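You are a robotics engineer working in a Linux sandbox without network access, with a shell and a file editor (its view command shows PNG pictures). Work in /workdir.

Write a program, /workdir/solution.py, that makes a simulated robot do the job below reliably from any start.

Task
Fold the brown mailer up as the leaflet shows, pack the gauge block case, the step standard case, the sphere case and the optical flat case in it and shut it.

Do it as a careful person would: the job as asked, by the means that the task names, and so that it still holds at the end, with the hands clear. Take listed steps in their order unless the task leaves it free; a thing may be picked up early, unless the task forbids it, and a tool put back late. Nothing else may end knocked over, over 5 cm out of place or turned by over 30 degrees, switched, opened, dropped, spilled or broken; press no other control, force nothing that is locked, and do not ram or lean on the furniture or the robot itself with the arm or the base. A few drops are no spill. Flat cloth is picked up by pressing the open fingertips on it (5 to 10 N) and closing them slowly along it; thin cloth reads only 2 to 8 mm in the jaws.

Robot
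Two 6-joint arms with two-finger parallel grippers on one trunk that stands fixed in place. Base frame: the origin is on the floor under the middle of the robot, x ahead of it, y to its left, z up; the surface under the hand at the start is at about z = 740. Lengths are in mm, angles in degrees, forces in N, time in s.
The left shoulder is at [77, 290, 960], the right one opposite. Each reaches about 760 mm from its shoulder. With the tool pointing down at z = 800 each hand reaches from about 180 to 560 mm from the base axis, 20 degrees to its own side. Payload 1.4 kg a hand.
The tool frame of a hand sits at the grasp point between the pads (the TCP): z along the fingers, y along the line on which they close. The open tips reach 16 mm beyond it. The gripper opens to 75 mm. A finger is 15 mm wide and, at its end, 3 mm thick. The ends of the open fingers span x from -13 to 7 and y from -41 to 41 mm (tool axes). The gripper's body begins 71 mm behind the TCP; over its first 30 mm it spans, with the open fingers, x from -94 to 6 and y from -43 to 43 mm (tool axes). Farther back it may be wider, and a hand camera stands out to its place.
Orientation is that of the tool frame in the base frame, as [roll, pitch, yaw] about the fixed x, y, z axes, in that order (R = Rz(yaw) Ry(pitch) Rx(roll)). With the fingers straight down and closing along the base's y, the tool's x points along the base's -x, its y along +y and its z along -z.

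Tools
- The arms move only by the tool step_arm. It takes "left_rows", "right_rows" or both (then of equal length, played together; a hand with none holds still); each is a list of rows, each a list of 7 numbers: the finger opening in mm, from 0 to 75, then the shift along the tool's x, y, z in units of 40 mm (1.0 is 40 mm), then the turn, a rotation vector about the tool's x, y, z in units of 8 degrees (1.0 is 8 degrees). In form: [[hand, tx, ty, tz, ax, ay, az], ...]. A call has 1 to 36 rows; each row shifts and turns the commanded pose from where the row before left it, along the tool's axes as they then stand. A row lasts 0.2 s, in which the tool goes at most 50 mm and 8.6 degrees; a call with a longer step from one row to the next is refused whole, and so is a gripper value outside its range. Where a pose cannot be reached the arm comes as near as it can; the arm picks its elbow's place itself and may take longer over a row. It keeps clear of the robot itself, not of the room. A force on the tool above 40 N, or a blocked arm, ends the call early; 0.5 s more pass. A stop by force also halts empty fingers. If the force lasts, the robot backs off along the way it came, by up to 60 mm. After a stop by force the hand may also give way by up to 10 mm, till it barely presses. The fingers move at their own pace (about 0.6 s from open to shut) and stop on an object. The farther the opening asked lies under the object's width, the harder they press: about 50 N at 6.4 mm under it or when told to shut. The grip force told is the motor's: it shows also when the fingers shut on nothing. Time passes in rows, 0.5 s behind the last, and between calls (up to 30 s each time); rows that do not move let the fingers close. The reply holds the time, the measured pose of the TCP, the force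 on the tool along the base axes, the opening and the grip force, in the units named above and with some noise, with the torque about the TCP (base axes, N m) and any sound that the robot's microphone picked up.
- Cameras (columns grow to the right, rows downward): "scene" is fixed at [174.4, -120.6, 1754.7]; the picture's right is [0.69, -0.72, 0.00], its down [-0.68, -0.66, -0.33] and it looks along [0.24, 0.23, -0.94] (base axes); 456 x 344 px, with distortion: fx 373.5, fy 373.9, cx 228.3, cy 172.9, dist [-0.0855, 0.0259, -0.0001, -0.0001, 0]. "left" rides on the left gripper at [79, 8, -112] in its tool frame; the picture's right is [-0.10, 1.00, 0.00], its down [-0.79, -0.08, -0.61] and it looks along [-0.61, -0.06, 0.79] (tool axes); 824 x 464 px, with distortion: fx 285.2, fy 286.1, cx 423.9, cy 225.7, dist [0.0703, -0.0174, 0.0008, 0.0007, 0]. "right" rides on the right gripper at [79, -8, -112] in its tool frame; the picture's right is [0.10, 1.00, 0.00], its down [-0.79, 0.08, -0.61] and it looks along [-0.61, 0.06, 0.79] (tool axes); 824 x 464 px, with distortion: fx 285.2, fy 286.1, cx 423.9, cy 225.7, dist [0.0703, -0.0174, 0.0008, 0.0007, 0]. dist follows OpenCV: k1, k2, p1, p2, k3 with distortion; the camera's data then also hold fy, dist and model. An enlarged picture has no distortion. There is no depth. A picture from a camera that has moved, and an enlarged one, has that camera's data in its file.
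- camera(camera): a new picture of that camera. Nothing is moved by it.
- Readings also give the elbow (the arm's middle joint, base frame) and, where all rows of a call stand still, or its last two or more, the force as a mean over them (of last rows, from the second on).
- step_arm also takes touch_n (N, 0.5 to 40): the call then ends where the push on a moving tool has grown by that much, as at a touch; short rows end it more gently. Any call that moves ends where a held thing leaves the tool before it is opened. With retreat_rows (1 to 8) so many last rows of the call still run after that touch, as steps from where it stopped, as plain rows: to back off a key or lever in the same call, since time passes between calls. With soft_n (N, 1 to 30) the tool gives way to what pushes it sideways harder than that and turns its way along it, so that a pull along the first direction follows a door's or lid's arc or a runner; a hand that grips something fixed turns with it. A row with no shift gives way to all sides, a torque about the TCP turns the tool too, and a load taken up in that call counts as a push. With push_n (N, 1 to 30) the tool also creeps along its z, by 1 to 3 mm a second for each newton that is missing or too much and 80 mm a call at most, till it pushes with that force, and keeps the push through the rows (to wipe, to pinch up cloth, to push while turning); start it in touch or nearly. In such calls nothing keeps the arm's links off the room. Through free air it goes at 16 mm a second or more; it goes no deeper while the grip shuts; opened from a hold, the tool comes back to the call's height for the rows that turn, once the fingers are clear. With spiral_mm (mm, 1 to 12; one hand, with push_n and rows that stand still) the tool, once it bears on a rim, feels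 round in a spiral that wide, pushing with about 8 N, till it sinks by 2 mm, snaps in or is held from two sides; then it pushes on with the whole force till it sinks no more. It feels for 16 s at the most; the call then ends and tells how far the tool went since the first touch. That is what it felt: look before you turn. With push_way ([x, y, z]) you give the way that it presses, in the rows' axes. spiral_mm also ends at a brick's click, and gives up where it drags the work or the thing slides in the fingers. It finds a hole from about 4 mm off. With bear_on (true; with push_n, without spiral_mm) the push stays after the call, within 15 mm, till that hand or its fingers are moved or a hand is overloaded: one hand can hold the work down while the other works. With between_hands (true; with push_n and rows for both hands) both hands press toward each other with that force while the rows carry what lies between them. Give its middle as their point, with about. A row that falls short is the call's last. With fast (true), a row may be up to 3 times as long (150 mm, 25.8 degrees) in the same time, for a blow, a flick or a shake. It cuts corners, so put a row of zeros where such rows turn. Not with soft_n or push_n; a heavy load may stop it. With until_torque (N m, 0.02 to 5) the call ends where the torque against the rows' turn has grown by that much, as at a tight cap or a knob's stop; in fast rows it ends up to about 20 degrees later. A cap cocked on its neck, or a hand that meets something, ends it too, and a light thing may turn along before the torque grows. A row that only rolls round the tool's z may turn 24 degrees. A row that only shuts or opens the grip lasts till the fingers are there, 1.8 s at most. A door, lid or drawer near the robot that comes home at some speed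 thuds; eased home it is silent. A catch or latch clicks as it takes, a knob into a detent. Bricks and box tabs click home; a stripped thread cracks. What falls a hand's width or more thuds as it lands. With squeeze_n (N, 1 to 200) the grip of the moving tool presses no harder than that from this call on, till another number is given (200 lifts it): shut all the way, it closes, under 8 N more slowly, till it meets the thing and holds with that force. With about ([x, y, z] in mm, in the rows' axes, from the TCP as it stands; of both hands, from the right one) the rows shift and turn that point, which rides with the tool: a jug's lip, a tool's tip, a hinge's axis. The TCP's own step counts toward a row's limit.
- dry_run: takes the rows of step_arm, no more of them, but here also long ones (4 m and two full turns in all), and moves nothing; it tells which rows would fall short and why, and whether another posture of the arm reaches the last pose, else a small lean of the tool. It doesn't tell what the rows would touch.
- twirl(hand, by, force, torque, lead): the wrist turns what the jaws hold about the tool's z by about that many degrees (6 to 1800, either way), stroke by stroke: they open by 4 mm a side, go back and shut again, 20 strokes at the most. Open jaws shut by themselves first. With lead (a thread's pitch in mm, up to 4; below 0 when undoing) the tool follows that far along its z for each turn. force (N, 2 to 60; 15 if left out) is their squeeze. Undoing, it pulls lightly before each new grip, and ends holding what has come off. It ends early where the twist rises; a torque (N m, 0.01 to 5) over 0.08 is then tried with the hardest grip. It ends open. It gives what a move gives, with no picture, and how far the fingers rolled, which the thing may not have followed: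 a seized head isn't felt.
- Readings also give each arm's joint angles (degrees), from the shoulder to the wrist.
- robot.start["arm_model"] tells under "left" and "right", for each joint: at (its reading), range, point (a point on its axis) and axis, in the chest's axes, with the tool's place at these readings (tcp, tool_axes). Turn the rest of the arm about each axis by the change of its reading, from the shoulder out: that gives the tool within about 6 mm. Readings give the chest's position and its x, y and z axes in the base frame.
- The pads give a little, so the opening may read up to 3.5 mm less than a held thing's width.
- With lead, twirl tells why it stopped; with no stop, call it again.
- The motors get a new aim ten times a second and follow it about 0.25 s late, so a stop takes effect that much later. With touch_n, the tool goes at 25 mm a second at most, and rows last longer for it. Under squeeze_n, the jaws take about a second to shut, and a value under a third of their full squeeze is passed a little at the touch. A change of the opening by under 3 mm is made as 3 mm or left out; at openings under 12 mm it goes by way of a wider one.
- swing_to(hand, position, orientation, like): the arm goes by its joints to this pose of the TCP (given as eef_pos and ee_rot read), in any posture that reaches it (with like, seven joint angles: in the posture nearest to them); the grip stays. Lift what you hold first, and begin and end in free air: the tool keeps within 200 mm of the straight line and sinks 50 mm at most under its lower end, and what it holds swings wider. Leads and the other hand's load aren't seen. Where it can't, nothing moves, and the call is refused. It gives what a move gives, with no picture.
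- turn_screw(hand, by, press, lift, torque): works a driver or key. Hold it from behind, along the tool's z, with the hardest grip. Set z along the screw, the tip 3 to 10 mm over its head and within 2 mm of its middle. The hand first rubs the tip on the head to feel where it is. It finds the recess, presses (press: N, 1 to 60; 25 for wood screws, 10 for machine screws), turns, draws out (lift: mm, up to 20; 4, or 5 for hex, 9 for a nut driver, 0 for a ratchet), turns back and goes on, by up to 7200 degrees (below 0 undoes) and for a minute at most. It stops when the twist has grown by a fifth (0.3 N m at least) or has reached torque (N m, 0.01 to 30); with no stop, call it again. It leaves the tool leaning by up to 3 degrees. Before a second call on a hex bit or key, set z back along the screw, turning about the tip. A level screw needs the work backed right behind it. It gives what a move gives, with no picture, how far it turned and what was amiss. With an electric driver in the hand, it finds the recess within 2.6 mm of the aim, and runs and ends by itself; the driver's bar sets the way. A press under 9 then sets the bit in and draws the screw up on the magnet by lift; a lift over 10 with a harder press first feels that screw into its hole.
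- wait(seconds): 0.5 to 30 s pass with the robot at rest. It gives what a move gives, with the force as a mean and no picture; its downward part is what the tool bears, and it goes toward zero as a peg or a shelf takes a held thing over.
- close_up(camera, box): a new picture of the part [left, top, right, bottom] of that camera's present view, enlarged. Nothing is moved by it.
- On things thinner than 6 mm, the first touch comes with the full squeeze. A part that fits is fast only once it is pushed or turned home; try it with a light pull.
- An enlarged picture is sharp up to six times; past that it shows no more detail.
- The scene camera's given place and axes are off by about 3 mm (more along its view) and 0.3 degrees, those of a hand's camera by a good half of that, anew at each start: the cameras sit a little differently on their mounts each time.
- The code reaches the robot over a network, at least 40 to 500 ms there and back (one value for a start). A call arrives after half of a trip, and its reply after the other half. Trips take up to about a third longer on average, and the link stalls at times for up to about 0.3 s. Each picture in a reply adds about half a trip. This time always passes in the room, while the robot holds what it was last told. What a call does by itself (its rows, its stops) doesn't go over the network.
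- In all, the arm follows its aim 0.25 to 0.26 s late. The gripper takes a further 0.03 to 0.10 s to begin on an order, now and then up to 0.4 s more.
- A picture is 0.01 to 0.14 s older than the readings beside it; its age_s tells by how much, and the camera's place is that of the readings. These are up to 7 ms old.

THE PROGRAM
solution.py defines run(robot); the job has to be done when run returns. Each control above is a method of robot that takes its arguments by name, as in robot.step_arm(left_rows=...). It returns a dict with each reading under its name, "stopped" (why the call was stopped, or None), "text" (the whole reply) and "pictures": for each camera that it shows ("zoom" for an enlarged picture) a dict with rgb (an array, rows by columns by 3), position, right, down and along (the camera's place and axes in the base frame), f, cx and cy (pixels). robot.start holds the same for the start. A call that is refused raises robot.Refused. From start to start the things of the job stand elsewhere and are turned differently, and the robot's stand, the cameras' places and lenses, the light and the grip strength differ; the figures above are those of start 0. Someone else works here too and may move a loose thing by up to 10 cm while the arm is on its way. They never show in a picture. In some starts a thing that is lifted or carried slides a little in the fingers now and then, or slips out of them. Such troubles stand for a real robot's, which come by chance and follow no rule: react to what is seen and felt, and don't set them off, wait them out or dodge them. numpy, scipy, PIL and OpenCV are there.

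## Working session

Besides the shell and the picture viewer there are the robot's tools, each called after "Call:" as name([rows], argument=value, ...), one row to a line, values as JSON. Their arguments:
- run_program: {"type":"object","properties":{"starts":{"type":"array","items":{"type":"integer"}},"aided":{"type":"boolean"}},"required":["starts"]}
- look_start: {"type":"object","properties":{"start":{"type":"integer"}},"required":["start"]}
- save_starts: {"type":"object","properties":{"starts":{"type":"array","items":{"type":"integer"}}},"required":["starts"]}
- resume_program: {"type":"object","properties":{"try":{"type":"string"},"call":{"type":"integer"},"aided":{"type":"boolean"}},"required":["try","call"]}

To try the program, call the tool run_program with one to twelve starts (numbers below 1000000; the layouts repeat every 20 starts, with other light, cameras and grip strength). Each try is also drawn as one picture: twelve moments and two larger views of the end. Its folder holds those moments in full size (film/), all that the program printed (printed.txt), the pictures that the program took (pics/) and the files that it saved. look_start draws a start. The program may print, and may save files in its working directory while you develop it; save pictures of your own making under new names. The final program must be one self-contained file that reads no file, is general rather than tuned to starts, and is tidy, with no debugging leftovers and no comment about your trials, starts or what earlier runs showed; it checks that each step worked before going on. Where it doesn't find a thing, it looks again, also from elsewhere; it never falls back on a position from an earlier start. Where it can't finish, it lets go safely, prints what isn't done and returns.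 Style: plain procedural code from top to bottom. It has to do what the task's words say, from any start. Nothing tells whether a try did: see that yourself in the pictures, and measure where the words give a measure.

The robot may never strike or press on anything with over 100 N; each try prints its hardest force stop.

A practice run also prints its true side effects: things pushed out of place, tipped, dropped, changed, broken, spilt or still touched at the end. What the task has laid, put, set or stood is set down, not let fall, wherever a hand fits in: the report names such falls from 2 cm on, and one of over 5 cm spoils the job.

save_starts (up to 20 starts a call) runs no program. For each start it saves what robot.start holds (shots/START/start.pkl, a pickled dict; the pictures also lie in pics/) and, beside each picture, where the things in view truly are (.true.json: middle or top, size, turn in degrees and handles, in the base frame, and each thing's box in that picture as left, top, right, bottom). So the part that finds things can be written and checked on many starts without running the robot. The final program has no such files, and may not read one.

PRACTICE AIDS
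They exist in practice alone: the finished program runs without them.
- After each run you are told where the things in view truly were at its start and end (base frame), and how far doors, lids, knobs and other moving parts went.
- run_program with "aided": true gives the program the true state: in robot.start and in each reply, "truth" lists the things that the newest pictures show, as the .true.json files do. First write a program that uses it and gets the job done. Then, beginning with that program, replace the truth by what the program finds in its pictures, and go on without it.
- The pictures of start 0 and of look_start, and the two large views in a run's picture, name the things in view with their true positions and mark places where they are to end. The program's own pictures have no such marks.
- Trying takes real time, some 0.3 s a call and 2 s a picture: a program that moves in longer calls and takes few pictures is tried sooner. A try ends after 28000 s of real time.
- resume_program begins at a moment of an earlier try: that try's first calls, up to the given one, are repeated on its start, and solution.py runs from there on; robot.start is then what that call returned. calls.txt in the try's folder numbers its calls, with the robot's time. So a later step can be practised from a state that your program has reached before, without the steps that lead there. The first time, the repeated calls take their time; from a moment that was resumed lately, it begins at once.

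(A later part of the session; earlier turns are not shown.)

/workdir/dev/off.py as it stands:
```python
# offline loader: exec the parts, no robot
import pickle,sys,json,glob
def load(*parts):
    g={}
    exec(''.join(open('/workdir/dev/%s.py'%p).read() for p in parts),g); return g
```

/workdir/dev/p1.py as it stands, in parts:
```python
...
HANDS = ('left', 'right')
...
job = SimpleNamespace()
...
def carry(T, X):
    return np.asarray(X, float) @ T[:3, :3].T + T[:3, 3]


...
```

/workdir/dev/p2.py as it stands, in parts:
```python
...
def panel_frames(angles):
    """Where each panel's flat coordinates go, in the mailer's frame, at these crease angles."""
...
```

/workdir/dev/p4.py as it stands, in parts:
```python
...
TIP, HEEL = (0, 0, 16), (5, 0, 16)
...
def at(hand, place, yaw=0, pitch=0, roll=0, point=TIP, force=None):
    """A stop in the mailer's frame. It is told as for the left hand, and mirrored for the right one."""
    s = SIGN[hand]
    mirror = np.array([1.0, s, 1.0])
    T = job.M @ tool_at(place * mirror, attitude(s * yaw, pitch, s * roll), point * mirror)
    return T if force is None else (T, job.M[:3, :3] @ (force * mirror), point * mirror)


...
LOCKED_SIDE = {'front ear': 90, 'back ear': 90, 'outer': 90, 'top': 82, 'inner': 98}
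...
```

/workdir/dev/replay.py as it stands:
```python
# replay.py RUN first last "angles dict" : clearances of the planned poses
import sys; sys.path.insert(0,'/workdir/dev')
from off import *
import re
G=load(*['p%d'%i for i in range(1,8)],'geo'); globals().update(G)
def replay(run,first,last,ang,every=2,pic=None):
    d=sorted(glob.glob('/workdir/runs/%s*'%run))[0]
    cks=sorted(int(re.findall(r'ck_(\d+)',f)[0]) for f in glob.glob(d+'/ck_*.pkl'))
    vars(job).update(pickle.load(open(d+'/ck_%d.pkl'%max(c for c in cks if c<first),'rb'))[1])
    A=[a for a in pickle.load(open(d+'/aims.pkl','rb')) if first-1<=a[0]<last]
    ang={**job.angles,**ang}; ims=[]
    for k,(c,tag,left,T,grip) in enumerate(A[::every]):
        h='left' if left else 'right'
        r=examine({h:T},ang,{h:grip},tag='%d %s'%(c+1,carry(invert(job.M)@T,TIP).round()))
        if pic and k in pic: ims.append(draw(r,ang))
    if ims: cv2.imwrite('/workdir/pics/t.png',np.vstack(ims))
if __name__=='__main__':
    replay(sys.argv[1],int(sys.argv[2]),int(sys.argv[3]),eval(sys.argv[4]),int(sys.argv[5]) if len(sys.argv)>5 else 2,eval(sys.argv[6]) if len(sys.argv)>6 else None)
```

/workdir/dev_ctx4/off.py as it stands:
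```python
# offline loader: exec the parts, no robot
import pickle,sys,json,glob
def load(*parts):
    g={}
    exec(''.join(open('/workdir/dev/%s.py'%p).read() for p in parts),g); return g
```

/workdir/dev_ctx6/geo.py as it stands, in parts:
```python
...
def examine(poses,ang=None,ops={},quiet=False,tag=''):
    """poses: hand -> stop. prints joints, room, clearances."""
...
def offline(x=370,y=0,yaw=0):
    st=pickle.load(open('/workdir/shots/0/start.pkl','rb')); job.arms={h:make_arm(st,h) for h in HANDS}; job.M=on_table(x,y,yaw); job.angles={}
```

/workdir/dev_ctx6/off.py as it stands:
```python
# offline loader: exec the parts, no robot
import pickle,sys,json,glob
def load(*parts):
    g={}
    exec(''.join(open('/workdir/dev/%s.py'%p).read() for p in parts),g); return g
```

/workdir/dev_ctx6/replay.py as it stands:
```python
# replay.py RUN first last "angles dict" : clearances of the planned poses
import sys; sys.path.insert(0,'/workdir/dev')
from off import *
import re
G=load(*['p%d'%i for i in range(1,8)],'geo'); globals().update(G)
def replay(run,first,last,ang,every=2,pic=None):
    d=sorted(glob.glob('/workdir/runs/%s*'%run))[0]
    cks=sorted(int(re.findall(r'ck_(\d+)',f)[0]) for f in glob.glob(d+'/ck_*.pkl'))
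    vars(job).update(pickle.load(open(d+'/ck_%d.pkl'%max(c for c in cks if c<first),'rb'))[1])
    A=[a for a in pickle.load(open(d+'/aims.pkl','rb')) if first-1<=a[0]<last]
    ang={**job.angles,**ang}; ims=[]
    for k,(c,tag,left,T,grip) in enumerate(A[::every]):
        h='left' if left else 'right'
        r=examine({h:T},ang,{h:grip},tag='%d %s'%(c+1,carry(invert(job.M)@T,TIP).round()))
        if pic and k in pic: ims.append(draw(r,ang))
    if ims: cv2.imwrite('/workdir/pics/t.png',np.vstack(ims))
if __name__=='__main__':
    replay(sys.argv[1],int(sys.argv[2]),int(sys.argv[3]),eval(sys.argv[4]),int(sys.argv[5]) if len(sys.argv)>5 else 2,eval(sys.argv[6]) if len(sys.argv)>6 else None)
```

```bash
cd /workdir; cat dev/geo.py; grep -n "===== 14" -A70 runs/072_start7/log.txt | cut -c1-190; grep -n "def bend_tuck" -A50 dev_ctx6/p6.py
```

```text
# ================= offline geometry (dev only)
from scipy.spatial import cKDTree; import pickle
def _poly_pts(poly,h):
    poly=np.array(poly,float); pts=[np.linspace(a,b,max(1,int(np.linalg.norm(b-a)/h*1.5)),endpoint=False) for a,b in zip(poly,np.roll(poly,-1,0))]
    lo,hi=poly.min(0),poly.max(0)
    g=[(x,y) for x in np.arange(lo[0],hi[0],h) for y in np.arange(lo[1],hi[1],h) if cv2.pointPolygonTest(poly.astype(np.float32),(x,y),False)>0]
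    return np.vstack(pts+([np.array(g)] if g else []))
def _box(x,y,z,h=8):
    ax=[np.linspace(a,b,max(2,int((b-a)/h)+2)) for a,b in (x,y,z)]
    G=np.stack(np.meshgrid(*ax,indexing='ij'),-1); m=np.ones(G.shape[:3],bool); m[1:-1,1:-1,1:-1]=False
    return G[m]
def _cyl(a,b,r,h=10):
    a,b=np.array(a,float),np.array(b,float); d=unit(b-a); e=unit(np.cross(d,[.3,.5,.8])); f=np.cross(d,e)
    ph=np.linspace(0,2*np.pi,int(6.3*r/h)+2,endpoint=False); ring=np.outer(np.cos(ph),e)+np.outer(np.sin(ph),f)
    return np.vstack([p+r*ring for p in np.linspace(a,b,int(np.linalg.norm(b-a)/h)+2)]+[a+r/2*ring,b+r/2*ring])
_F=_poly_pts([(6,16),(-6,16),(-22,-8),(-52,-35),(-90,-52),(-90,-62),(6,-62)],5)
_FT=np.interp(-_F[:,1],[-16,10,35,55],[2.7,8,18,27])
_BODY=np.vstack([_box((-94,7),(-48,48),(-85,-62)),_cyl((-44,0,-85),(-44,0,-135),30),_box((-20,95),(-12,12),(-135,-118)),_box((66,98),(-22,22),(-140,-105))])
def finger_pts(op): return np.vstack([np.c_[_F[:,0],s*(op/2+t),_F[:,1]] for s in (1,-1) for t in (0*_FT,_FT)])
def hand_pts(T,op): return carry(T,np.vstack([finger_pts(op),_BODY]))
def arm_pts(hand,q):
    T,ax,pt=chain(job.arms[hand],q); z=ax[5]*np.sign(ax[5]@T[:3,2]); w=pt[5]-z*35; out=unit(pt[4]-w)
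    return np.vstack([_cyl(pt[5],pt[5]-z*62,31),_cyl(w,w+out*85,31),_cyl(pt[3]-ax[3]*36,pt[3]+ax[3]*36,33),_cyl(pt[3],w+out*60,28),_cyl(pt[3],pt[2]+(pt[3]-pt[2])*.1,36,16)])
PANEL_PTS={n:_poly_pts(PANELS[n][3],5) for n in NAMES}
def card_pts(ang,M=None):
    fr=panel_frames(ang); M=job.M if M is None else M
    return {n:carry(M@fr[n],np.c_[p,np.full(len(p),1.5)]) for n,p in PANEL_PTS.items()}
def gap(A,B): return cKDTree(A).query(B,distance_upper_bound=150)[0].min()
Q0=np.array([25.0,45,80,45,90,0])
def examine(poses,ang=None,ops={},quiet=False,tag=''):
    """poses: hand -> stop. prints joints, room, clearances."""
    res={}; clouds={}; cmd={}
    for h,stop in poses.items():
        T,F,pt=stop if isinstance(stop,tuple) else (stop,np.zeros(3),np.zeros(3))
        a=job.arms[h]; q,short=solve_true(a,T,Q0); _,ax,P=chain(a,q)
        dq=jacobian(ax,P,carry(T,pt))[:3].T@F/1000/STIFFNESS; qc=q+dq
        room=-short if short>.5 else min(min((x-a.limits[:,0]).min(),(a.limits[:,1]-x).min(),x[2]-12) for x in (q,qc))
        H=hand_pts(T,ops.get(h,0)); A=arm_pts(h,q); clouds[h]=np.vstack([H,A]); Tc=chain(a,qc)[0]
        cmd[h]=(hand_pts(Tc,ops.get(h,0)),arm_pts(h,qc))
        far=np.linalg.norm(H-carry(T,(0,0,16)),axis=1)>ops.get(h,0)/2+14
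        r=dict(q=q,room=room,off=apart(Tc,T),table=clouds[h][np.r_[far,np.ones(len(A),bool)]][:,2].min()-TABLE,minx=min(clouds[h][:len(H)+400,0].min(),cmd[h][0][:,0].min()))
        if ang is not None:
            tr=cKDTree(clouds[h]); tf=cKDTree(clouds[h][np.r_[far,np.ones(len(A),bool)]])
            r['card']={n:round(tf.query(p,distance_upper_bound=60)[0].min()-1.5) for n,p in card_pts(ang).items() if tf.query(p,distance_upper_bound=14)[0].min()<14}
        res[h]=r
    if len(poses)==2:
        res['hands']=gap(clouds['left'],clouds['right']); res['cmd']=min(gap(cmd['left'][1],np.vstack(cmd['right'])),gap(cmd['right'][1],np.vstack(cmd['left'])))
    if not quiet:
        print(tag,*['%s q%s room %.0f off %.0f/%.0f tab %.0f x %.0f %s |'%(h[0],res[h]['q'].round().astype(int).tolist(),res[h]['room'],*res[h]['off'],res[h]['table'],res[h]['minx'],res[h].get('card','')) for h in poses],*['%s %.0f'%(k,min(res[k],999)) for k in ('hands','cmd') if k in res])
    res['clouds']=clouds
    return res
def draw(res,ang,size=420,scale=0.85):
    """three views in the mailer's frame: from the front, from the left, from above"""
    Mi=invert(job.M); ims=[]
    fr=panel_frames(ang)
    for ax in (((0,-1,0),(0,0,-1),(0,0,110)),((-1,0,0),(0,0,-1),(20,0,110)),((0,-1,0),(-1,0,0),(20,0,0))):
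        im=np.full((size,size,3),255,np.uint8); A=np.array(ax[:2],float); P=lambda X:((X-ax[2])@A.T*scale+size/2)
        for h,c in (('left',(230,150,150)),('right',(150,200,150))):
            if h in res['clouds']:
                for p in P(carry(Mi,res['clouds'][h])).astype(int): cv2.circle(im,tuple(p.tolist()),1,c,-1)
        for n in NAMES:
            o=np.array(PANELS[n][3],float); cv2.polylines(im,[(P(carry(fr[n],np.c_[o,np.full(len(o),1.5)]))*8).astype(np.int32)],True,(0,60,140),1,cv2.LINE_AA,shift=3)
        ims.append(im)
    return np.hstack(ims)
def offline(x=370,y=0,yaw=0):
    st=pickle.load(open('/workdir/shots/0/start.pkl','rb')); job.arms={h:make_arm(st,h) for h in HANDS}; job.M=on_table(x,y,yaw); job.angles={}
69:===== 14 shutting the lid call 720
70-#721 hold_rim r(-14,-85,72) e(2,0,3) F(-1,-1,-2) o0.0 
71-#723 hold_rim r(-20,-83,61) e(-0,1,-0) F(1,1,-4) o0.0 
72-#724 hold_rim r(-21,-82,61) e(-1,2,-0) F(-2,-0,-15) o0.0 
73-#725 shut_lid l(-41,202,129) e(1,-2,1) F(-2,1,0) o0.0 
74-#726 bend_tuck l(41,-21,207) e(-1,-1,3) F(-0,-0,-1) o0.0 
75-#727 bend_tuck l(20,-16,174) e(-2,4,-8) F(0,-0,-3) o0.0 lid=4 tuck=66
76-#728 bend_tuck l(21,-16,171) e(3,4,-2) F(-0,-0,-2) o0.0 tuck=68
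77-#729 bend_tuck l(19,-17,171) e(1,3,-2) F(1,-0,-3) o0.0 
78-#730 bend_tuck l(19,-18,171) e(1,2,-2) F(-0,-1,-2) o0.0 lid=6 Rtop=82
79-#731 bend_tuck l(20,-22,169) e(2,-2,5) F(1,-2,-2) o0.0 
80-#732 bend_tuck l(19,-22,169) e(2,-2,4) F(1,-1,-4) o0.0 back=91
81-#733 bend_tuck l(17,-22,168) e(0,-2,3) F(0,0,-4) o0.0 lid=8 tuck=70
82-#734 bend_tuck l(21,-24,164) e(0,-4,6) F(1,-1,-6) o0.0 tuck=79
83-#735 bend_tuck l(21,-24,164) e(0,-4,6) F(1,-1,-7) o0.0 
84-#736 bend_tuck l(20,-23,162) e(-1,-3,4) F(-1,0,-6) o0.0 tuck=83
85-#737 bend_tuck l(24,-25,163) e(1,-5,11) F(2,-0,-9) o0.0 lid=11 tuck=76
86-#738 bend_tuck l(25,-25,163) e(3,-5,12) F(1,1,-10) o0.0 
87-#739 bend_tuck l(25,-25,163) e(2,-5,11) F(2,-0,-10) o0.0 
88-#741 bend_tuck l(32,-21,197) e(-0,-1,1) F(3,-1,0) o0.0 lid=2 tuck=49
89-#742 lower_lid l(36,-22,191) e(1,-2,2) F(2,0,-0) o49.7 
90-#743 lower_lid l(31,-20,169) e(7,0,0) F(-0,1,-0) o49.7 lid=7 tuck=53
91-#744 lower_lid l(28,-20,168) e(4,-0,-1) F(0,0,-2) o49.7 lid=9
92-#745 lower_lid l(26,-20,166) e(2,-0,-3) F(-1,1,-2) o49.7 lid=11
93-#746 lower_lid l(21,-23,162) e(3,-3,3) F(1,-1,-3) o49.7 lid=15
94-#747 lower_lid l(21,-22,159) e(2,-2,1) F(-1,2,-2) o49.7 lid=17 tuck=50
95-#748 lower_lid l(2,-22,151) e(-4,-2,3) F(-0,-0,-4) o49.7 lid=29
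96-#749 lower_lid l(1,-21,150) e(-4,-1,2) F(-0,1,-5) o49.7 
97-#750 lower_lid l(2,-20,150) e(-4,0,2) F(0,0,-4) o49.7 
98-#751 lower_lid l(-22,-20,130) e(-10,0,-3) F(1,3,-4) o49.7 lid=47
99-#752 lower_lid l(-19,-19,132) e(-7,1,-1) F(3,0,-4) o50.0 
100-#753 lower_lid l(-0,-15,130) e(12,5,-3) F(1,-0,-1) o49.7 lid=37
101-#754 lower_lid l(24,-21,167) e(-0,-1,-1) F(-1,0,1) o49.7 lid=23
102-#755 lift l(24,-22,231) e(-0,-2,2) F(3,-1,2) o49.7 
103-#756 lift r(-20,-82,104) e(-0,2,2) F(-0,0,0) o0.0 
104-#757 survey l(-37,192,205) e(1,-1,1) F(-2,-0,-1) o0.0 r(-40,-215,206) e(-1,1,1) F(-1,-0,0) o0.0 
105-#759 FIT (411.0,3.5,1.1) true(405,0,1) dis 0.001 lid=21~0[23] tuck=47~0[49] Rwin=92~1[91] Lwin=94~1[91] back=93~0 front=89~0 0.7s
106-#760 hold_rim r(-21,-83,69) e(-1,1,1) F(0,-1,-1) o0.0 
107-#762 hold_rim r(-20,-84,61) e(-0,-0,-0) F(-0,-1,-3) o0.0 Rinn=97
108-#763 hold_rim r(-21,-84,61) e(-1,0,-1) F(-1,-2,-16) o0.0 
109-#764 shut_lid l(-64,194,129) e(1,-2,1) F(-2,0,-0) o0.0 Rtop=84
110-#765 bend_tuck l(28,-20,186) e(0,0,2) F(1,-0,0) o0.0 
111-#766 bend_tuck l(15,-7,156) e(-7,13,-26) F(0,0,0) o0.0 
112-#767 bend_tuck l(13,-9,153) e(-5,11,-20) F(0,1,0) o0.0 lid=25
113-#768 bend_tuck l(19,-18,168) e(1,2,-4) F(0,-1,-0) o0.0 lid=23
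114-#769 bend_tuck l(21,-22,175) e(3,-2,3) F(1,-0,0) o0.0 
115-#770 bend_tuck l(20,-23,169) e(3,-3,5) F(0,-1,-1) o0.0 
116-#771 bend_tuck l(17,-20,163) e(-0,-0,-1) F(1,0,-0) o0.0 
117-#772 bend_tuck l(22,-20,158) e(1,-0,0) F(0,-0,-1) o0.0 
118-#773 bend_tuck l(24,-21,151) e(1,-1,0) F(0,-1,-0) o0.0 Rinn=95
119-#775 bend_tuck l(32,-21,197) e(-0,-1,1) F(1,0,0) o0.0 Rtop=86
120-#776 lower_lid l(36,-21,191) e(0,-1,2) F(3,-2,1) o50.4 
121-#777 lower_lid l(27,-16,160) e(3,4,-9) F(-1,1,-1) o50.4 
122-#778 lower_lid l(25,-19,163) e(0,1,-6) F(1,0,0) o50.4 
123-#779 lower_lid l(26,-21,165) e(2,-1,-4) F(-1,0,-0) o50.4 
124-#780 lower_lid l(22,-22,159) e(3,-2,0) F(0,-1,0) o50.4 
125-#781 lower_lid l(10,-20,145) e(5,0,-2) F(-1,-0,-0) o50.4 lid=27
126-#782 lower_lid l(7,-19,146) e(2,1,-1) F(-1,-1,0) o50.4 
127-#783 lower_lid l(-8,-21,134) e(4,-1,1) F(-1,-0,-0) o50.4 lid=39
128-#784 lower_lid l(-9,-21,134) e(3,-1,1) F(-1,0,-1) o50.4 
129-#785 lower_lid l(-11,-21,133) e(2,-1,-0) F(-2,1,-1) o50.4 lid=41
130-#786 lower_lid l(-22,-21,121) e(4,-1,5) F(-1,-0,-2) o50.4 lid=50
131-#787 lower_lid l(-24,-21,119) e(2,-1,3) F(-2,1,-1) o50.4 lid=52
132-#788 lower_lid l(-26,-20,117) e(-0,-0,1) F(-2,1,0) o50.4 lid=54
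133-#789 lower_lid l(-37,-20,97) e(-2,0,0) F(-1,-0,-1) o50.4 lid=67
134-#790 lower_lid l(-41,-21,72) e(6,-1,8) F(-0,-1,-3) o43.4 lid=81
135-#791 lower_lid l(-19,-17,79) e(-1,3,-5) F(1,-1,-2) o43.4 lid=74 Rinn=94 tuck=48
136-#792 lower_lid l(-21,-17,63) e(1,3,1) F(2,-2,-6) o43.4 lid=86 tuck=44
137-#793 lower_lid l(-22,-19,64) e(0,1,1) F(-0,-0,-9) o43.4 tuck=41
138-#795 lower_lid l(-2,-22,113) e(0,-2,2) F(1,-1,0) o43.4 lid=58 Rtop=87
139-#796 lift l(-2,-21,173) e(-0,-1,2) F(2,-1,1) o43.4 lid=53
```

```bash
cd /workdir; grep -n "===== 14" -A60 runs/071_start7/log.txt | cut -c1-190; echo; cat runs/062_start7/log.txt | cut -c1-190 | tail -60
```

```text
cat: runs/062_start7/log.txt: No such file or directory
```

```bash
cd /workdir; ls runs | head -80 | tr '\n' ' '; echo; cat runs/071_start7/log.txt | cut -c1-170 | tail -75; grep -n "def bend_tuck" -A48 runs/071_start7/solution.py
```

```text
002_start5 003_start0 004_start3 005_start5 006_start0 007_start0 008_start0 009_start0 010_start0 010_start3 010_start7 011_start0 012_start0 013_start0 014_start0 015_start0 016_start0 017_start0 018_start0 019_start0 020_start0 021_start0 022_start0 023_start0 024_start0 025_start0 026_start0 027_start0 028_start0 029_start0 030_start0 031_start0 032_start0 033_start0 034_start0 035_start0 036_start0 037_start0 038_start0 039_start0 040_start0 041_start0 042_start0 043_start0 044_start0 045_start0 046_start0 047_start0 048_start0 049_start0 050_start0 051_start0 052_start0 053_start0 054_start0 055_start0 056_start0 057_start0 058_start0 059_start0 060_start0 061_start0 062_start0 063_start1 063_start12 063_start14 063_start19 063_start3 063_start7 064_start1 064_start14 064_start19 064_start7 065_start0 066_start0 066_start14 066_start18 066_start3 066_start7 066_start9 
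#623 pick_case r(125,-299,96) e(-0,-1,-0) F(-0,0,-1) o74.5 Lbaear=90
#624 CASE optica pick_case [ 534.6 -297.4  740. ] 0 tilt 0 q 0.90 ([530.0, -300.0, 749.0], 1.0, 0)
#625 pick_case r(123,-299,31) e(-1,-0,-0) F(2,0,-1) o59.8 
#626 pick_case r(123,-298,6) e(-1,1,-0) F(3,-0,-0) o59.8 
#627 pick_case grip r 41.3 
#628 carry_case r(-35,-216,40) e(-1,-1,-1) F(-2,0,2) o41.3 op(373,-218,44,0 t1)
#629 GLANCE (-1.5,-1.5,0.3) True
#630 carry_case r(-36,-36,84) e(-1,-1,-2) F(3,3,2) o41.3 op(370,-40,87,1)
#631 carry_case r(-20,-36,84) e(-0,-1,-2) F(0,-0,1) o41.3 op(385,-38,87,1)
#632 CASE optica put_case [391.6 -37.1 816.6] 0 tilt 0 q 0.52 ([385.0, -38.0, 827.0], 1.0, 0)
#633 put_case r(-21,-37,79) e(1,-1,-1) F(0,-0,-1) o41.3 op(384,-39,83,1)
#637 put_case r(-21,-36,21) e(1,-1,1) F(0,-0,1) o41.3 op(384,-39,25,1)
#641 put_case r(-17,-35,10) e(-0,1,-1) F(0,-1,-3) o41.3 op(383,-38,12,1 t1)
#642 put_case r(-17,-35,10) e(0,0,-2) F(1,0,-2) o41.3 
#643 put_case grip r 49.3 
#644 put_case r(-16,-33,53) e(1,2,1) F(-0,0,1) o49.3 
#645 put_case r(-17,-35,124) e(0,1,2) F(1,0,0) o49.3 
#646 survey l(-27,213,206) e(1,-2,1) F(-1,1,-0) o0.0 r(-31,-215,206) e(0,-1,1) F(2,1,1) o0.0 
#648 FIT (408.1,1.7,0.3) true(403,-2,1) dis 0.018 back=89~0 front=88~0 0.4s
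===== 12 the wings and the tuck flap call 648
#649 grip_wall r(-22,-84,46) e(1,1,2) F(1,1,-1) o36.0 
#650 grip_wall grip r 8.8 
#651 grip_wall r(-29,-84,42) e(-2,1,0) F(1,0,-11) o8.8 
#652 fold_wing l(77,106,110) e(2,-2,4) F(-2,-0,0) o0.0 
#653 fold_wing l(56,72,122) e(21,18,13) F(-1,-6,-1) o0.0 M(407,-3,4,-2 t2) ga(390,26,16,-2 t2) Lwin=68 op(385,-39,13,-1 t2) sp(433,-39,16,179 t2) st(437,24,15,-2 t2)
#657 fold_wing l(64,64,119) e(22,16,11) F(-0,-6,-3) o0.0 M(409,-7,3,-3 t1) ga(393,23,15,-3 t1) Lwin=93 lid=-2 op(386,-42,13,-3 t1) sp(434,-43,16,177 t1) st(440,20,14,-4 t
#659 fold_wing l(28,97,108) e(1,-1,2) F(2,-0,-0) o0.0 M(408,-9,1,-2) ga(392,21,13,-3) Lwin=56 op(386,-44,12,-2) st(439,18,12,-3)
#660 fold_wing l(28,148,147) e(1,-1,1) F(2,1,0) o0.0 back=91 Lwin=54 lid=2
#661 let_go_wall r(-26,-90,43) e(1,-5,1) F(-1,-0,0) o8.8 sp(434,-43,15,179) st(438,20,12,-2)
#662 let_go_wall grip r 35.7 M(407,-7,1,-1) ga(390,22,13,-2)
#663 lift r(-25,-85,144) e(2,0,2) F(2,2,1) o35.7 
#664 survey l(-28,214,207) e(1,-2,2) F(0,-0,-0) o0.0 r(-35,-215,206) e(1,1,1) F(-1,0,0) o0.0 
#666 FIT (412.7,-5.3,-1.6) true(407,-7,-1) dis 0.025 Lwin=48~1[54] lid=-1~1 tuck=-2~1[-0] back=93~0 front=89~0 0.9s
#667 grip_wall l(-22,84,48) e(1,-1,3) F(-1,-0,-1) o36.0 
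#668 grip_wall grip l 8.8 
#669 grip_wall l(-27,83,44) e(0,-2,2) F(-1,0,-11) o8.8 
#670 fold_wing r(77,-108,103) e(2,2,2) F(-3,1,2) o0.0 
#671 fold_wing r(57,-70,122) e(22,-16,13) F(-0,6,-2) o0.0 M(411,-5,4,1 t2) ga(393,24,15,1 t2) Ltop=83 op(391,-42,16,1 t2) Rwin=70 sp(439,-38,19,-178 t2) st(440,25,14,1 t2
#675 fold_wing r(63,-64,120) e(22,-16,11) F(0,8,-3) o0.0 M(414,-2,4,3 t1) ga(395,26,14,3 t1) lid=-1 op(394,-39,15,3 t1) Rwin=91 sp(442,-35,18,-177 t1) st(442,28,13,2 t1)
#677 fold_wing r(29,-97,107) e(2,2,1) F(1,0,0) o0.0 M(410,-2,1,0) ga(392,27,13,0) op(389,-39,12,1) Rwin=53 sp(437,-36,15,-179) st(439,27,12,0)
#678 fold_wing r(28,-148,147) e(1,1,1) F(0,-0,0) o0.0 
#679 fold_lid_flaps r(-38,-199,132) e(2,1,2) F(-2,-0,-1) o0.0 lid=2
#680 crease_tuck r(59,-36,198) e(1,-0,2) F(-3,-1,-1) o49.7 
#681 crease_tuck grip r 2.1 lid=-2 tuck=2
#682 crease_tuck r(36,-34,166) e(-3,2,-2) F(1,3,-2) o2.1 lid=-6 tuck=88
#684 crease_tuck r(40,-35,188) e(-3,1,0) F(1,0,0) o2.1 lid=-2 tuck=45
#685 crease_tuck grip r 39.9 
#686 crease_tuck r(11,-36,234) e(-0,0,3) F(2,0,2) o39.9 back=89
#687 let_go_wall l(-26,89,44) e(1,4,2) F(1,-1,-1) o8.8 
#688 let_go_wall grip l 35.7 
#689 lift l(-25,85,144) e(2,-0,2) F(-1,0,2) o35.7 
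#690 survey l(-39,213,205) e(1,-2,0) F(0,1,1) o0.0 r(-23,-216,206) e(1,0,1) F(-1,-1,-0) o0.0 
#692 FIT (416.4,0.0,-0.3) true(410,-2,0) dis 0.037 Rwin=46~0[53] lid=-4~0 tuck=45~0[45] Lwin=49~0[54] back=92~0 front=89~0 0.8s
===== 13 shutting the lid call 692
#693 hold_rim r(-14,-83,72) e(1,2,2) F(-0,0,-1) o0.0 
#697 hold_rim r(-19,-84,62) e(1,-0,0) F(-0,-1,-3) o0.0 
#698 hold_rim r(-20,-84,61) e(0,0,-1) F(-1,-2,-15) o0.0 
#699 shut_mailer l(-40,203,130) e(2,-1,2) F(-2,1,0) o0.0 
#700 shut_lid l(43,-20,207) e(1,0,3) F(-1,1,-1) o0.0 
#701 shut_lid l(20,-18,172) e(3,2,2) F(0,-0,-2) o0.0 lid=3 tuck=72
#702 shut_lid l(38,-22,167) e(11,-2,20) F(2,-1,-5) o0.0 
#707 shut_lid l(23,-22,180) e(-7,-2,-13) F(2,-2,0) o0.0 tuck=56
#708 shut_lid l(23,-23,179) e(-10,-3,-9) F(2,-1,0) o54.6 tuck=58
#709 shut_lid l(9,-23,148) e(-7,-3,-6) F(1,1,-3) o54.6 tuck=112
#710 shut_lid l(-6,-17,103) e(30,3,6) F(-2,-1,-4) o48.6 M(396,2,1,8) ga(374,29,13,8) lid=10 op(380,-37,12,8) Rwin=45 sp(427,-28,15,-171) st(420,35,12,8) tuck=130
#714 shut_lid l(-8,-13,95) e(39,7,31) F(-5,-2,-5) o46.5 back=91 M(381,4,2,16) ga(356,27,13,16) lid=16 op(370,-37,12,16) Rinn=96 Rwin=35 sp(416,-21,15,-164) st(401,40,12,1
STOPPED 715 stopped in row 8 (left hand): the held thing left the tool; the commanded pose is now the measured one
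#715 shut_lid l(-18,-40,108) e(0,0,0) F(0,0,1) o42.3 M(371,-16,2,2 t1) ga(350,15,13,5 t1) Lwin=53 lid=13 op(352,-52,12,3 t1) Rinn=94 Rtop=86 Rwin=42 sp(402,-47,16,-176 t1
#716 shut_lid l(-1,-40,108) e(21,-20,45) F(2,-4,-19) o42.7 M(367,-17,2,0) ga(348,15,13,3) lid=8 op(347,-52,12,1) sp(397,-49,15,-178) st(395,17,12,3) tuck=129
#717 shut_lid l(-3,-39,104) e(19,-19,42) F(2,-2,-24) o42.7 
#719 shut_lid l(-23,-25,110) e(-20,-5,-1) F(1,0,-2) o42.3 M(335,-2,1,-3) ga(318,31,13,0) lid=-0 op(314,-37,12,-2) sp(364,-35,15,179) st(366,30,12,0)
#720 lift l(-26,-20,186) e(-24,0,-25) F(1,-0,4) o42.7 r(-81,-133,103) e(1,-1,-0) F(-0,-1,0) o0.0 back=89 M(332,-21,67,-1 t11) ga(312,12,72,2 t11) lid=-10 op(310,-54,81,0 
STOPPED 721 stopped in row 4 (left hand): the held thing left the tool; the commanded pose is now the measured one
#721 survey l(-44,40,199) e(0,0,0) F(-2,1,0) o0.0 r(-67,-156,132) e(0,0,0) F(-0,-0,1) o0.0 M(375,-20,1,26) ga(322,10,13,26) Ltop=86 lid=-1 op(348,-42,12,27) sp(372,-9,15,
#725 FIT (380.7,-18.5,25.8) true(375,-20,26) dis 0.002 lid=3~0[-1] Rwin=44~4[43] tuck=81~0[84] Lwin=47~1[52] back=88~0 front=87~0[90] 0.6s
```

```bash
cd /workdir; cat > /tmp/a.py <<'E'
import sys; sys.path.insert(0,'/workdir/dev')
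from replay import *
offline(408,0,0)
base={'front':88,'back':89}
for h in HANDS: base.update({h+' '+n:a for n,a in LOCKED_SIDE.items()})
job.arms['right'].grip=0
holdT=at('left',(-27,85,42),0,35,0,HEEL,(0,0,-12))
for wing in (0,91):
  for pitch,v in ((45,40),(60,50),(75,55),(88,55)):
    print('wing',wing,'pitch',pitch)
    for lid,tuck in ((0,0),(-4,45),(-8,90),(-10,120),(-12,135),(-15,150)):
        ang={**base,'lid':lid,'tuck':tuck,'left wing':wing,'right wing':wing}
        fr=panel_frames({'back':89,'lid':lid,'tuck':tuck})['tuck']
        T=at('right',carry(fr,(245,v,1.5)),-90,pitch,lid+tuck,(5,0,16))
        examine({'right':T,'left':holdT},ang,{'right':3,'left':9},tag='  %d %d'%(lid,tuck))
E
python3 /tmp/a.py | sed 's/| l q.*hands/| hands/' | cut -c1-200
```

```text
wing 0 pitch 45
  0 0 r q[22, 34, 72, 53, 48, -60] room 35 off 7/1 tab 201 x 417 {'tuck': 0} | hands 86 cmd 113
  -4 45 r q[29, 8, 125, -8, 67, -66] room 50 off 8/1 tab 186 x 314 {'tuck': 0} | hands 33 cmd 54
  -8 90 r q[35, 30, 150, -85, 80, -85] room 3 off 8/1 tab 127 x 253 {'tuck': 0} | hands 53 cmd 41
  -10 120 r q[33, 37, 146, -88, 76, -103] room -55 off 27/19 tab 59 x 269 {'front': 4, 'tuck': 0, 'right top': 11, 'right inner': 11} | hands 58 cmd 41
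  -12 135 r q[29, 41, 142, -88, 66, -115] room -79 off 33/28 tab 29 x 293 {'front': 1, 'tuck': 0, 'right front ear': 0, 'right back ear': 12, 'right outer': 1, 'right top': 0, 'right inner': 0} | hand
  -15 150 r q[25, 45, 137, -88, 58, -118] room -99 off 40/35 tab 6 x 319 {'floor': 4, 'front': 0, 'back': 2, 'lid': 7, 'tuck': 0, 'right front ear': 0, 'right back ear': -1, 'right outer': -1, 'right 
wing 0 pitch 60
  0 0 r q[16, 30, 86, 39, 33, -60] room 31 off 7/1 tab 172 x 417 {'tuck': 0} | hands 100 cmd 121
  -4 45 r q[20, 10, 130, -19, 45, -68] room 43 off 8/1 tab 156 x 328 {'tuck': 0} | hands 73 cmd 90
  -8 90 r q[24, 32, 149, -87, 54, -85] room 1 off 7/1 tab 125 x 283 {'tuck': 0} | hands 85 cmd 81
  -10 120 r q[20, 40, 144, -88, 46, -111] room -41 off 19/15 tab 61 x 306 {'front': 4, 'tuck': 0, 'right front ear': 6, 'right outer': 4, 'right top': 4, 'right inner': 5} | hands 87 cmd 96
  -12 135 r q[18, 45, 139, -88, 40, -118] room -58 off 25/21 tab 32 x 322 {'front': 4, 'tuck': 0, 'right front ear': 0, 'right back ear': 12, 'right outer': 0, 'right top': 0, 'right inner': -1, 'righ
  -15 150 r q[16, 49, 132, -88, 34, -118] room -79 off 34/28 tab 10 x 341 {'floor': 7, 'front': 5, 'lid': 10, 'tuck': 0, 'right front ear': 2, 'right back ear': 0, 'right outer': -1, 'right top': 0, '
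wing 0 pitch 75
  0 0 r q[11, 28, 99, 16, 18, -52] room 16 off 7/1 tab 134 x 417 {'tuck': 0} | hands 106 cmd 126
  -4 45 r q[14, 18, 130, -32, 26, -66] room 24 off 7/0 tab 127 x 338 {'tuck': 0} | hands 97 cmd 113
  -8 90 r q[15, 36, 143, -85, 30, -85] room 3 off 7/0 tab 122 x 324 {'tuck': 0} | hands 92 cmd 112
  -10 120 r q[13, 45, 138, -88, 26, -114] room -21 off 11/8 tab 66 x 325 {'tuck': 0} | hands 94 cmd 120
  -12 135 r q[12, 50, 132, -88, 22, -118] room -35 off 18/12 tab 40 x 334 {'tuck': 0, 'right outer': 8, 'right top': 8, 'right wing': 6} | hands 97 cmd 128
  -15 150 r q[11, 54, 123, -88, 16, -118] room -57 off 28/20 tab 20 x 351 {'lid': 7, 'tuck': 0, 'right back ear': 10, 'right outer': 3, 'right top': 3, 'right inner': 10, 'right wing': -1} | hands 103
wing 0 pitch 88
  0 0 r q[9, 33, 115, -46, 9, -11] room 7 off 6/0 tab 104 x 417 {'tuck': 0} | hands 106 cmd 127
  -4 45 r q[10, 30, 129, -63, 11, -47] room 9 off 6/0 tab 104 x 350 {'tuck': 0} | hands 99 cmd 114
  -8 90 r q[11, 41, 134, -85, 13, -82] room 3 off 6/0 tab 120 x 343 {'tuck': 0} | hands 94 cmd 114
  -10 120 r q[10, 50, 130, -88, 12, -112] room -4 off 6/1 tab 73 x 343 {'tuck': 0, 'right wing': 6} | hands 96 cmd 120
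  -12 135 r q[10, 54, 124, -88, 9, -118] room -17 off 13/6 tab 50 x 350 {'lid': 12, 'tuck': 0, 'right wing': 0} | hands 99 cmd 128
  -15 150 r q[7, 58, 88, 51, 2, 118] room -27 off 12/10 tab 34 x 365 {'lid': 5, 'tuck': 0, 'right wing': 0} | hands 105 cmd 144
wing 91 pitch 45
  0 0 r q[22, 34, 72, 53, 48, -60] room 35 off 7/1 tab 201 x 417 {'tuck': 0} | hands 86 cmd 113
  -4 45 r q[29, 8, 125, -8, 67, -66] room 50 off 8/1 tab 186 x 314 {'tuck': 0} | hands 33 cmd 54
  -8 90 r q[35, 30, 150, -85, 80, -85] room 3 off 8/1 tab 127 x 253 {'tuck': 0, 'right wing': 12} | hands 53 cmd 41
  -10 120 r q[33, 37, 146, -88, 76, -103] room -55 off 27/19 tab 59 x 269 {'front': 4, 'tuck': 0, 'right top': 11, 'right inner': 11, 'right wing': 1} | hands 58 cmd 41
  -12 135 r q[29, 41, 142, -88, 66, -115] room -79 off 33/28 tab 29 x 293 {'front': 1, 'tuck': 0, 'right front ear': 0, 'right back ear': 12, 'right outer': 1, 'right top': 0, 'right inner': 0, 'right
  -15 150 r q[25, 45, 137, -88, 58, -118] room -99 off 40/35 tab 6 x 319 {'floor': 4, 'front': 0, 'back': 2, 'lid': 7, 'tuck': 0, 'right front ear': 0, 'right back ear': -1, 'right outer': -1, 'right 
wing 91 pitch 60
  0 0 r q[16, 30, 86, 39, 33, -60] room 31 off 7/1 tab 172 x 417 {'tuck': 0} | hands 100 cmd 121
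  -4 45 r q[20, 10, 130, -19, 45, -68] room 43 off 8/1 tab 156 x 328 {'tuck': 0} | hands 73 cmd 90
  -8 90 r q[24, 32, 149, -87, 54, -85] room 1 off 7/1 tab 125 x 283 {'tuck': 0, 'right wing': 8} | hands 85 cmd 81
  -10 120 r q[20, 40, 144, -88, 46, -111] room -41 off 19/15 tab 61 x 306 {'front': 4, 'tuck': 0, 'right front ear': 6, 'right outer': 4, 'right top': 4, 'right inner': 5, 'right wing': 0} | hands 87 
  -12 135 r q[18, 45, 139, -88, 40, -118] room -58 off 25/21 tab 32 x 322 {'front': 4, 'tuck': 0, 'right front ear': 0, 'right back ear': 12, 'right outer': 0, 'right top': 0, 'right inner': -1, 'righ
  -15 150 r q[16, 49, 132, -88, 34, -118] room -79 off 34/28 tab 10 x 341 {'floor': 7, 'front': 5, 'lid': 10, 'tuck': 0, 'right front ear': 2, 'right back ear': 0, 'right outer': -1, 'right top': 0, '
wing 91 pitch 75
  0 0 r q[11, 28, 99, 16, 18, -52] room 16 off 7/1 tab 134 x 417 {'tuck': 0} | hands 106 cmd 126
  -4 45 r q[14, 18, 130, -32, 26, -66] room 24 off 7/0 tab 127 x 338 {'tuck': 0} | hands 97 cmd 113
  -8 90 r q[15, 36, 143, -85, 30, -85] room 3 off 7/0 tab 122 x 324 {'tuck': 0, 'right wing': 8} | hands 92 cmd 112
  -10 120 r q[13, 45, 138, -88, 26, -114] room -21 off 11/8 tab 66 x 325 {'tuck': 0, 'right wing': -1} | hands 94 cmd 120
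  -12 135 r q[12, 50, 132, -88, 22, -118] room -35 off 18/12 tab 40 x 334 {'tuck': 0, 'right outer': 8, 'right top': 8, 'right wing': -1} | hands 97 cmd 128
  -15 150 r q[11, 54, 123, -88, 16, -118] room -57 off 28/20 tab 20 x 351 {'lid': 7, 'tuck': 0, 'right back ear': 10, 'right outer': 3, 'right top': 3, 'right inner': 10, 'right wing': -1} | hands 103
wing 91 pitch 88
  0 0 r q[9, 33, 115, -46, 9, -11] room 7 off 6/0 tab 104 x 417 {'tuck': 0} | hands 106 cmd 127
  -4 45 r q[10, 30, 129, -63, 11, -47] room 9 off 6/0 tab 104 x 350 {'tuck': 0} | hands 99 cmd 114
  -8 90 r q[11, 41, 134, -85, 13, -82] room 3 off 6/0 tab 120 x 343 {'tuck': 0, 'right wing': 6} | hands 94 cmd 114
  -10 120 r q[10, 50, 130, -88, 12, -112] room -4 off 6/1 tab 73 x 343 {'tuck': 0, 'right wing': 0} | hands 96 cmd 120
  -12 135 r q[10, 54, 124, -88, 9, -118] room -17 off 13/6 tab 50 x 350 {'lid': 12, 'tuck': 0, 'right wing': -1} | hands 99 cmd 128
  -15 150 r q[7, 58, 88, 51, 2, 118] room -27 off 12/10 tab 34 x 365 {'lid': 5, 'tuck': 0, 'right wing': -1} | hands 105 cmd 144
```

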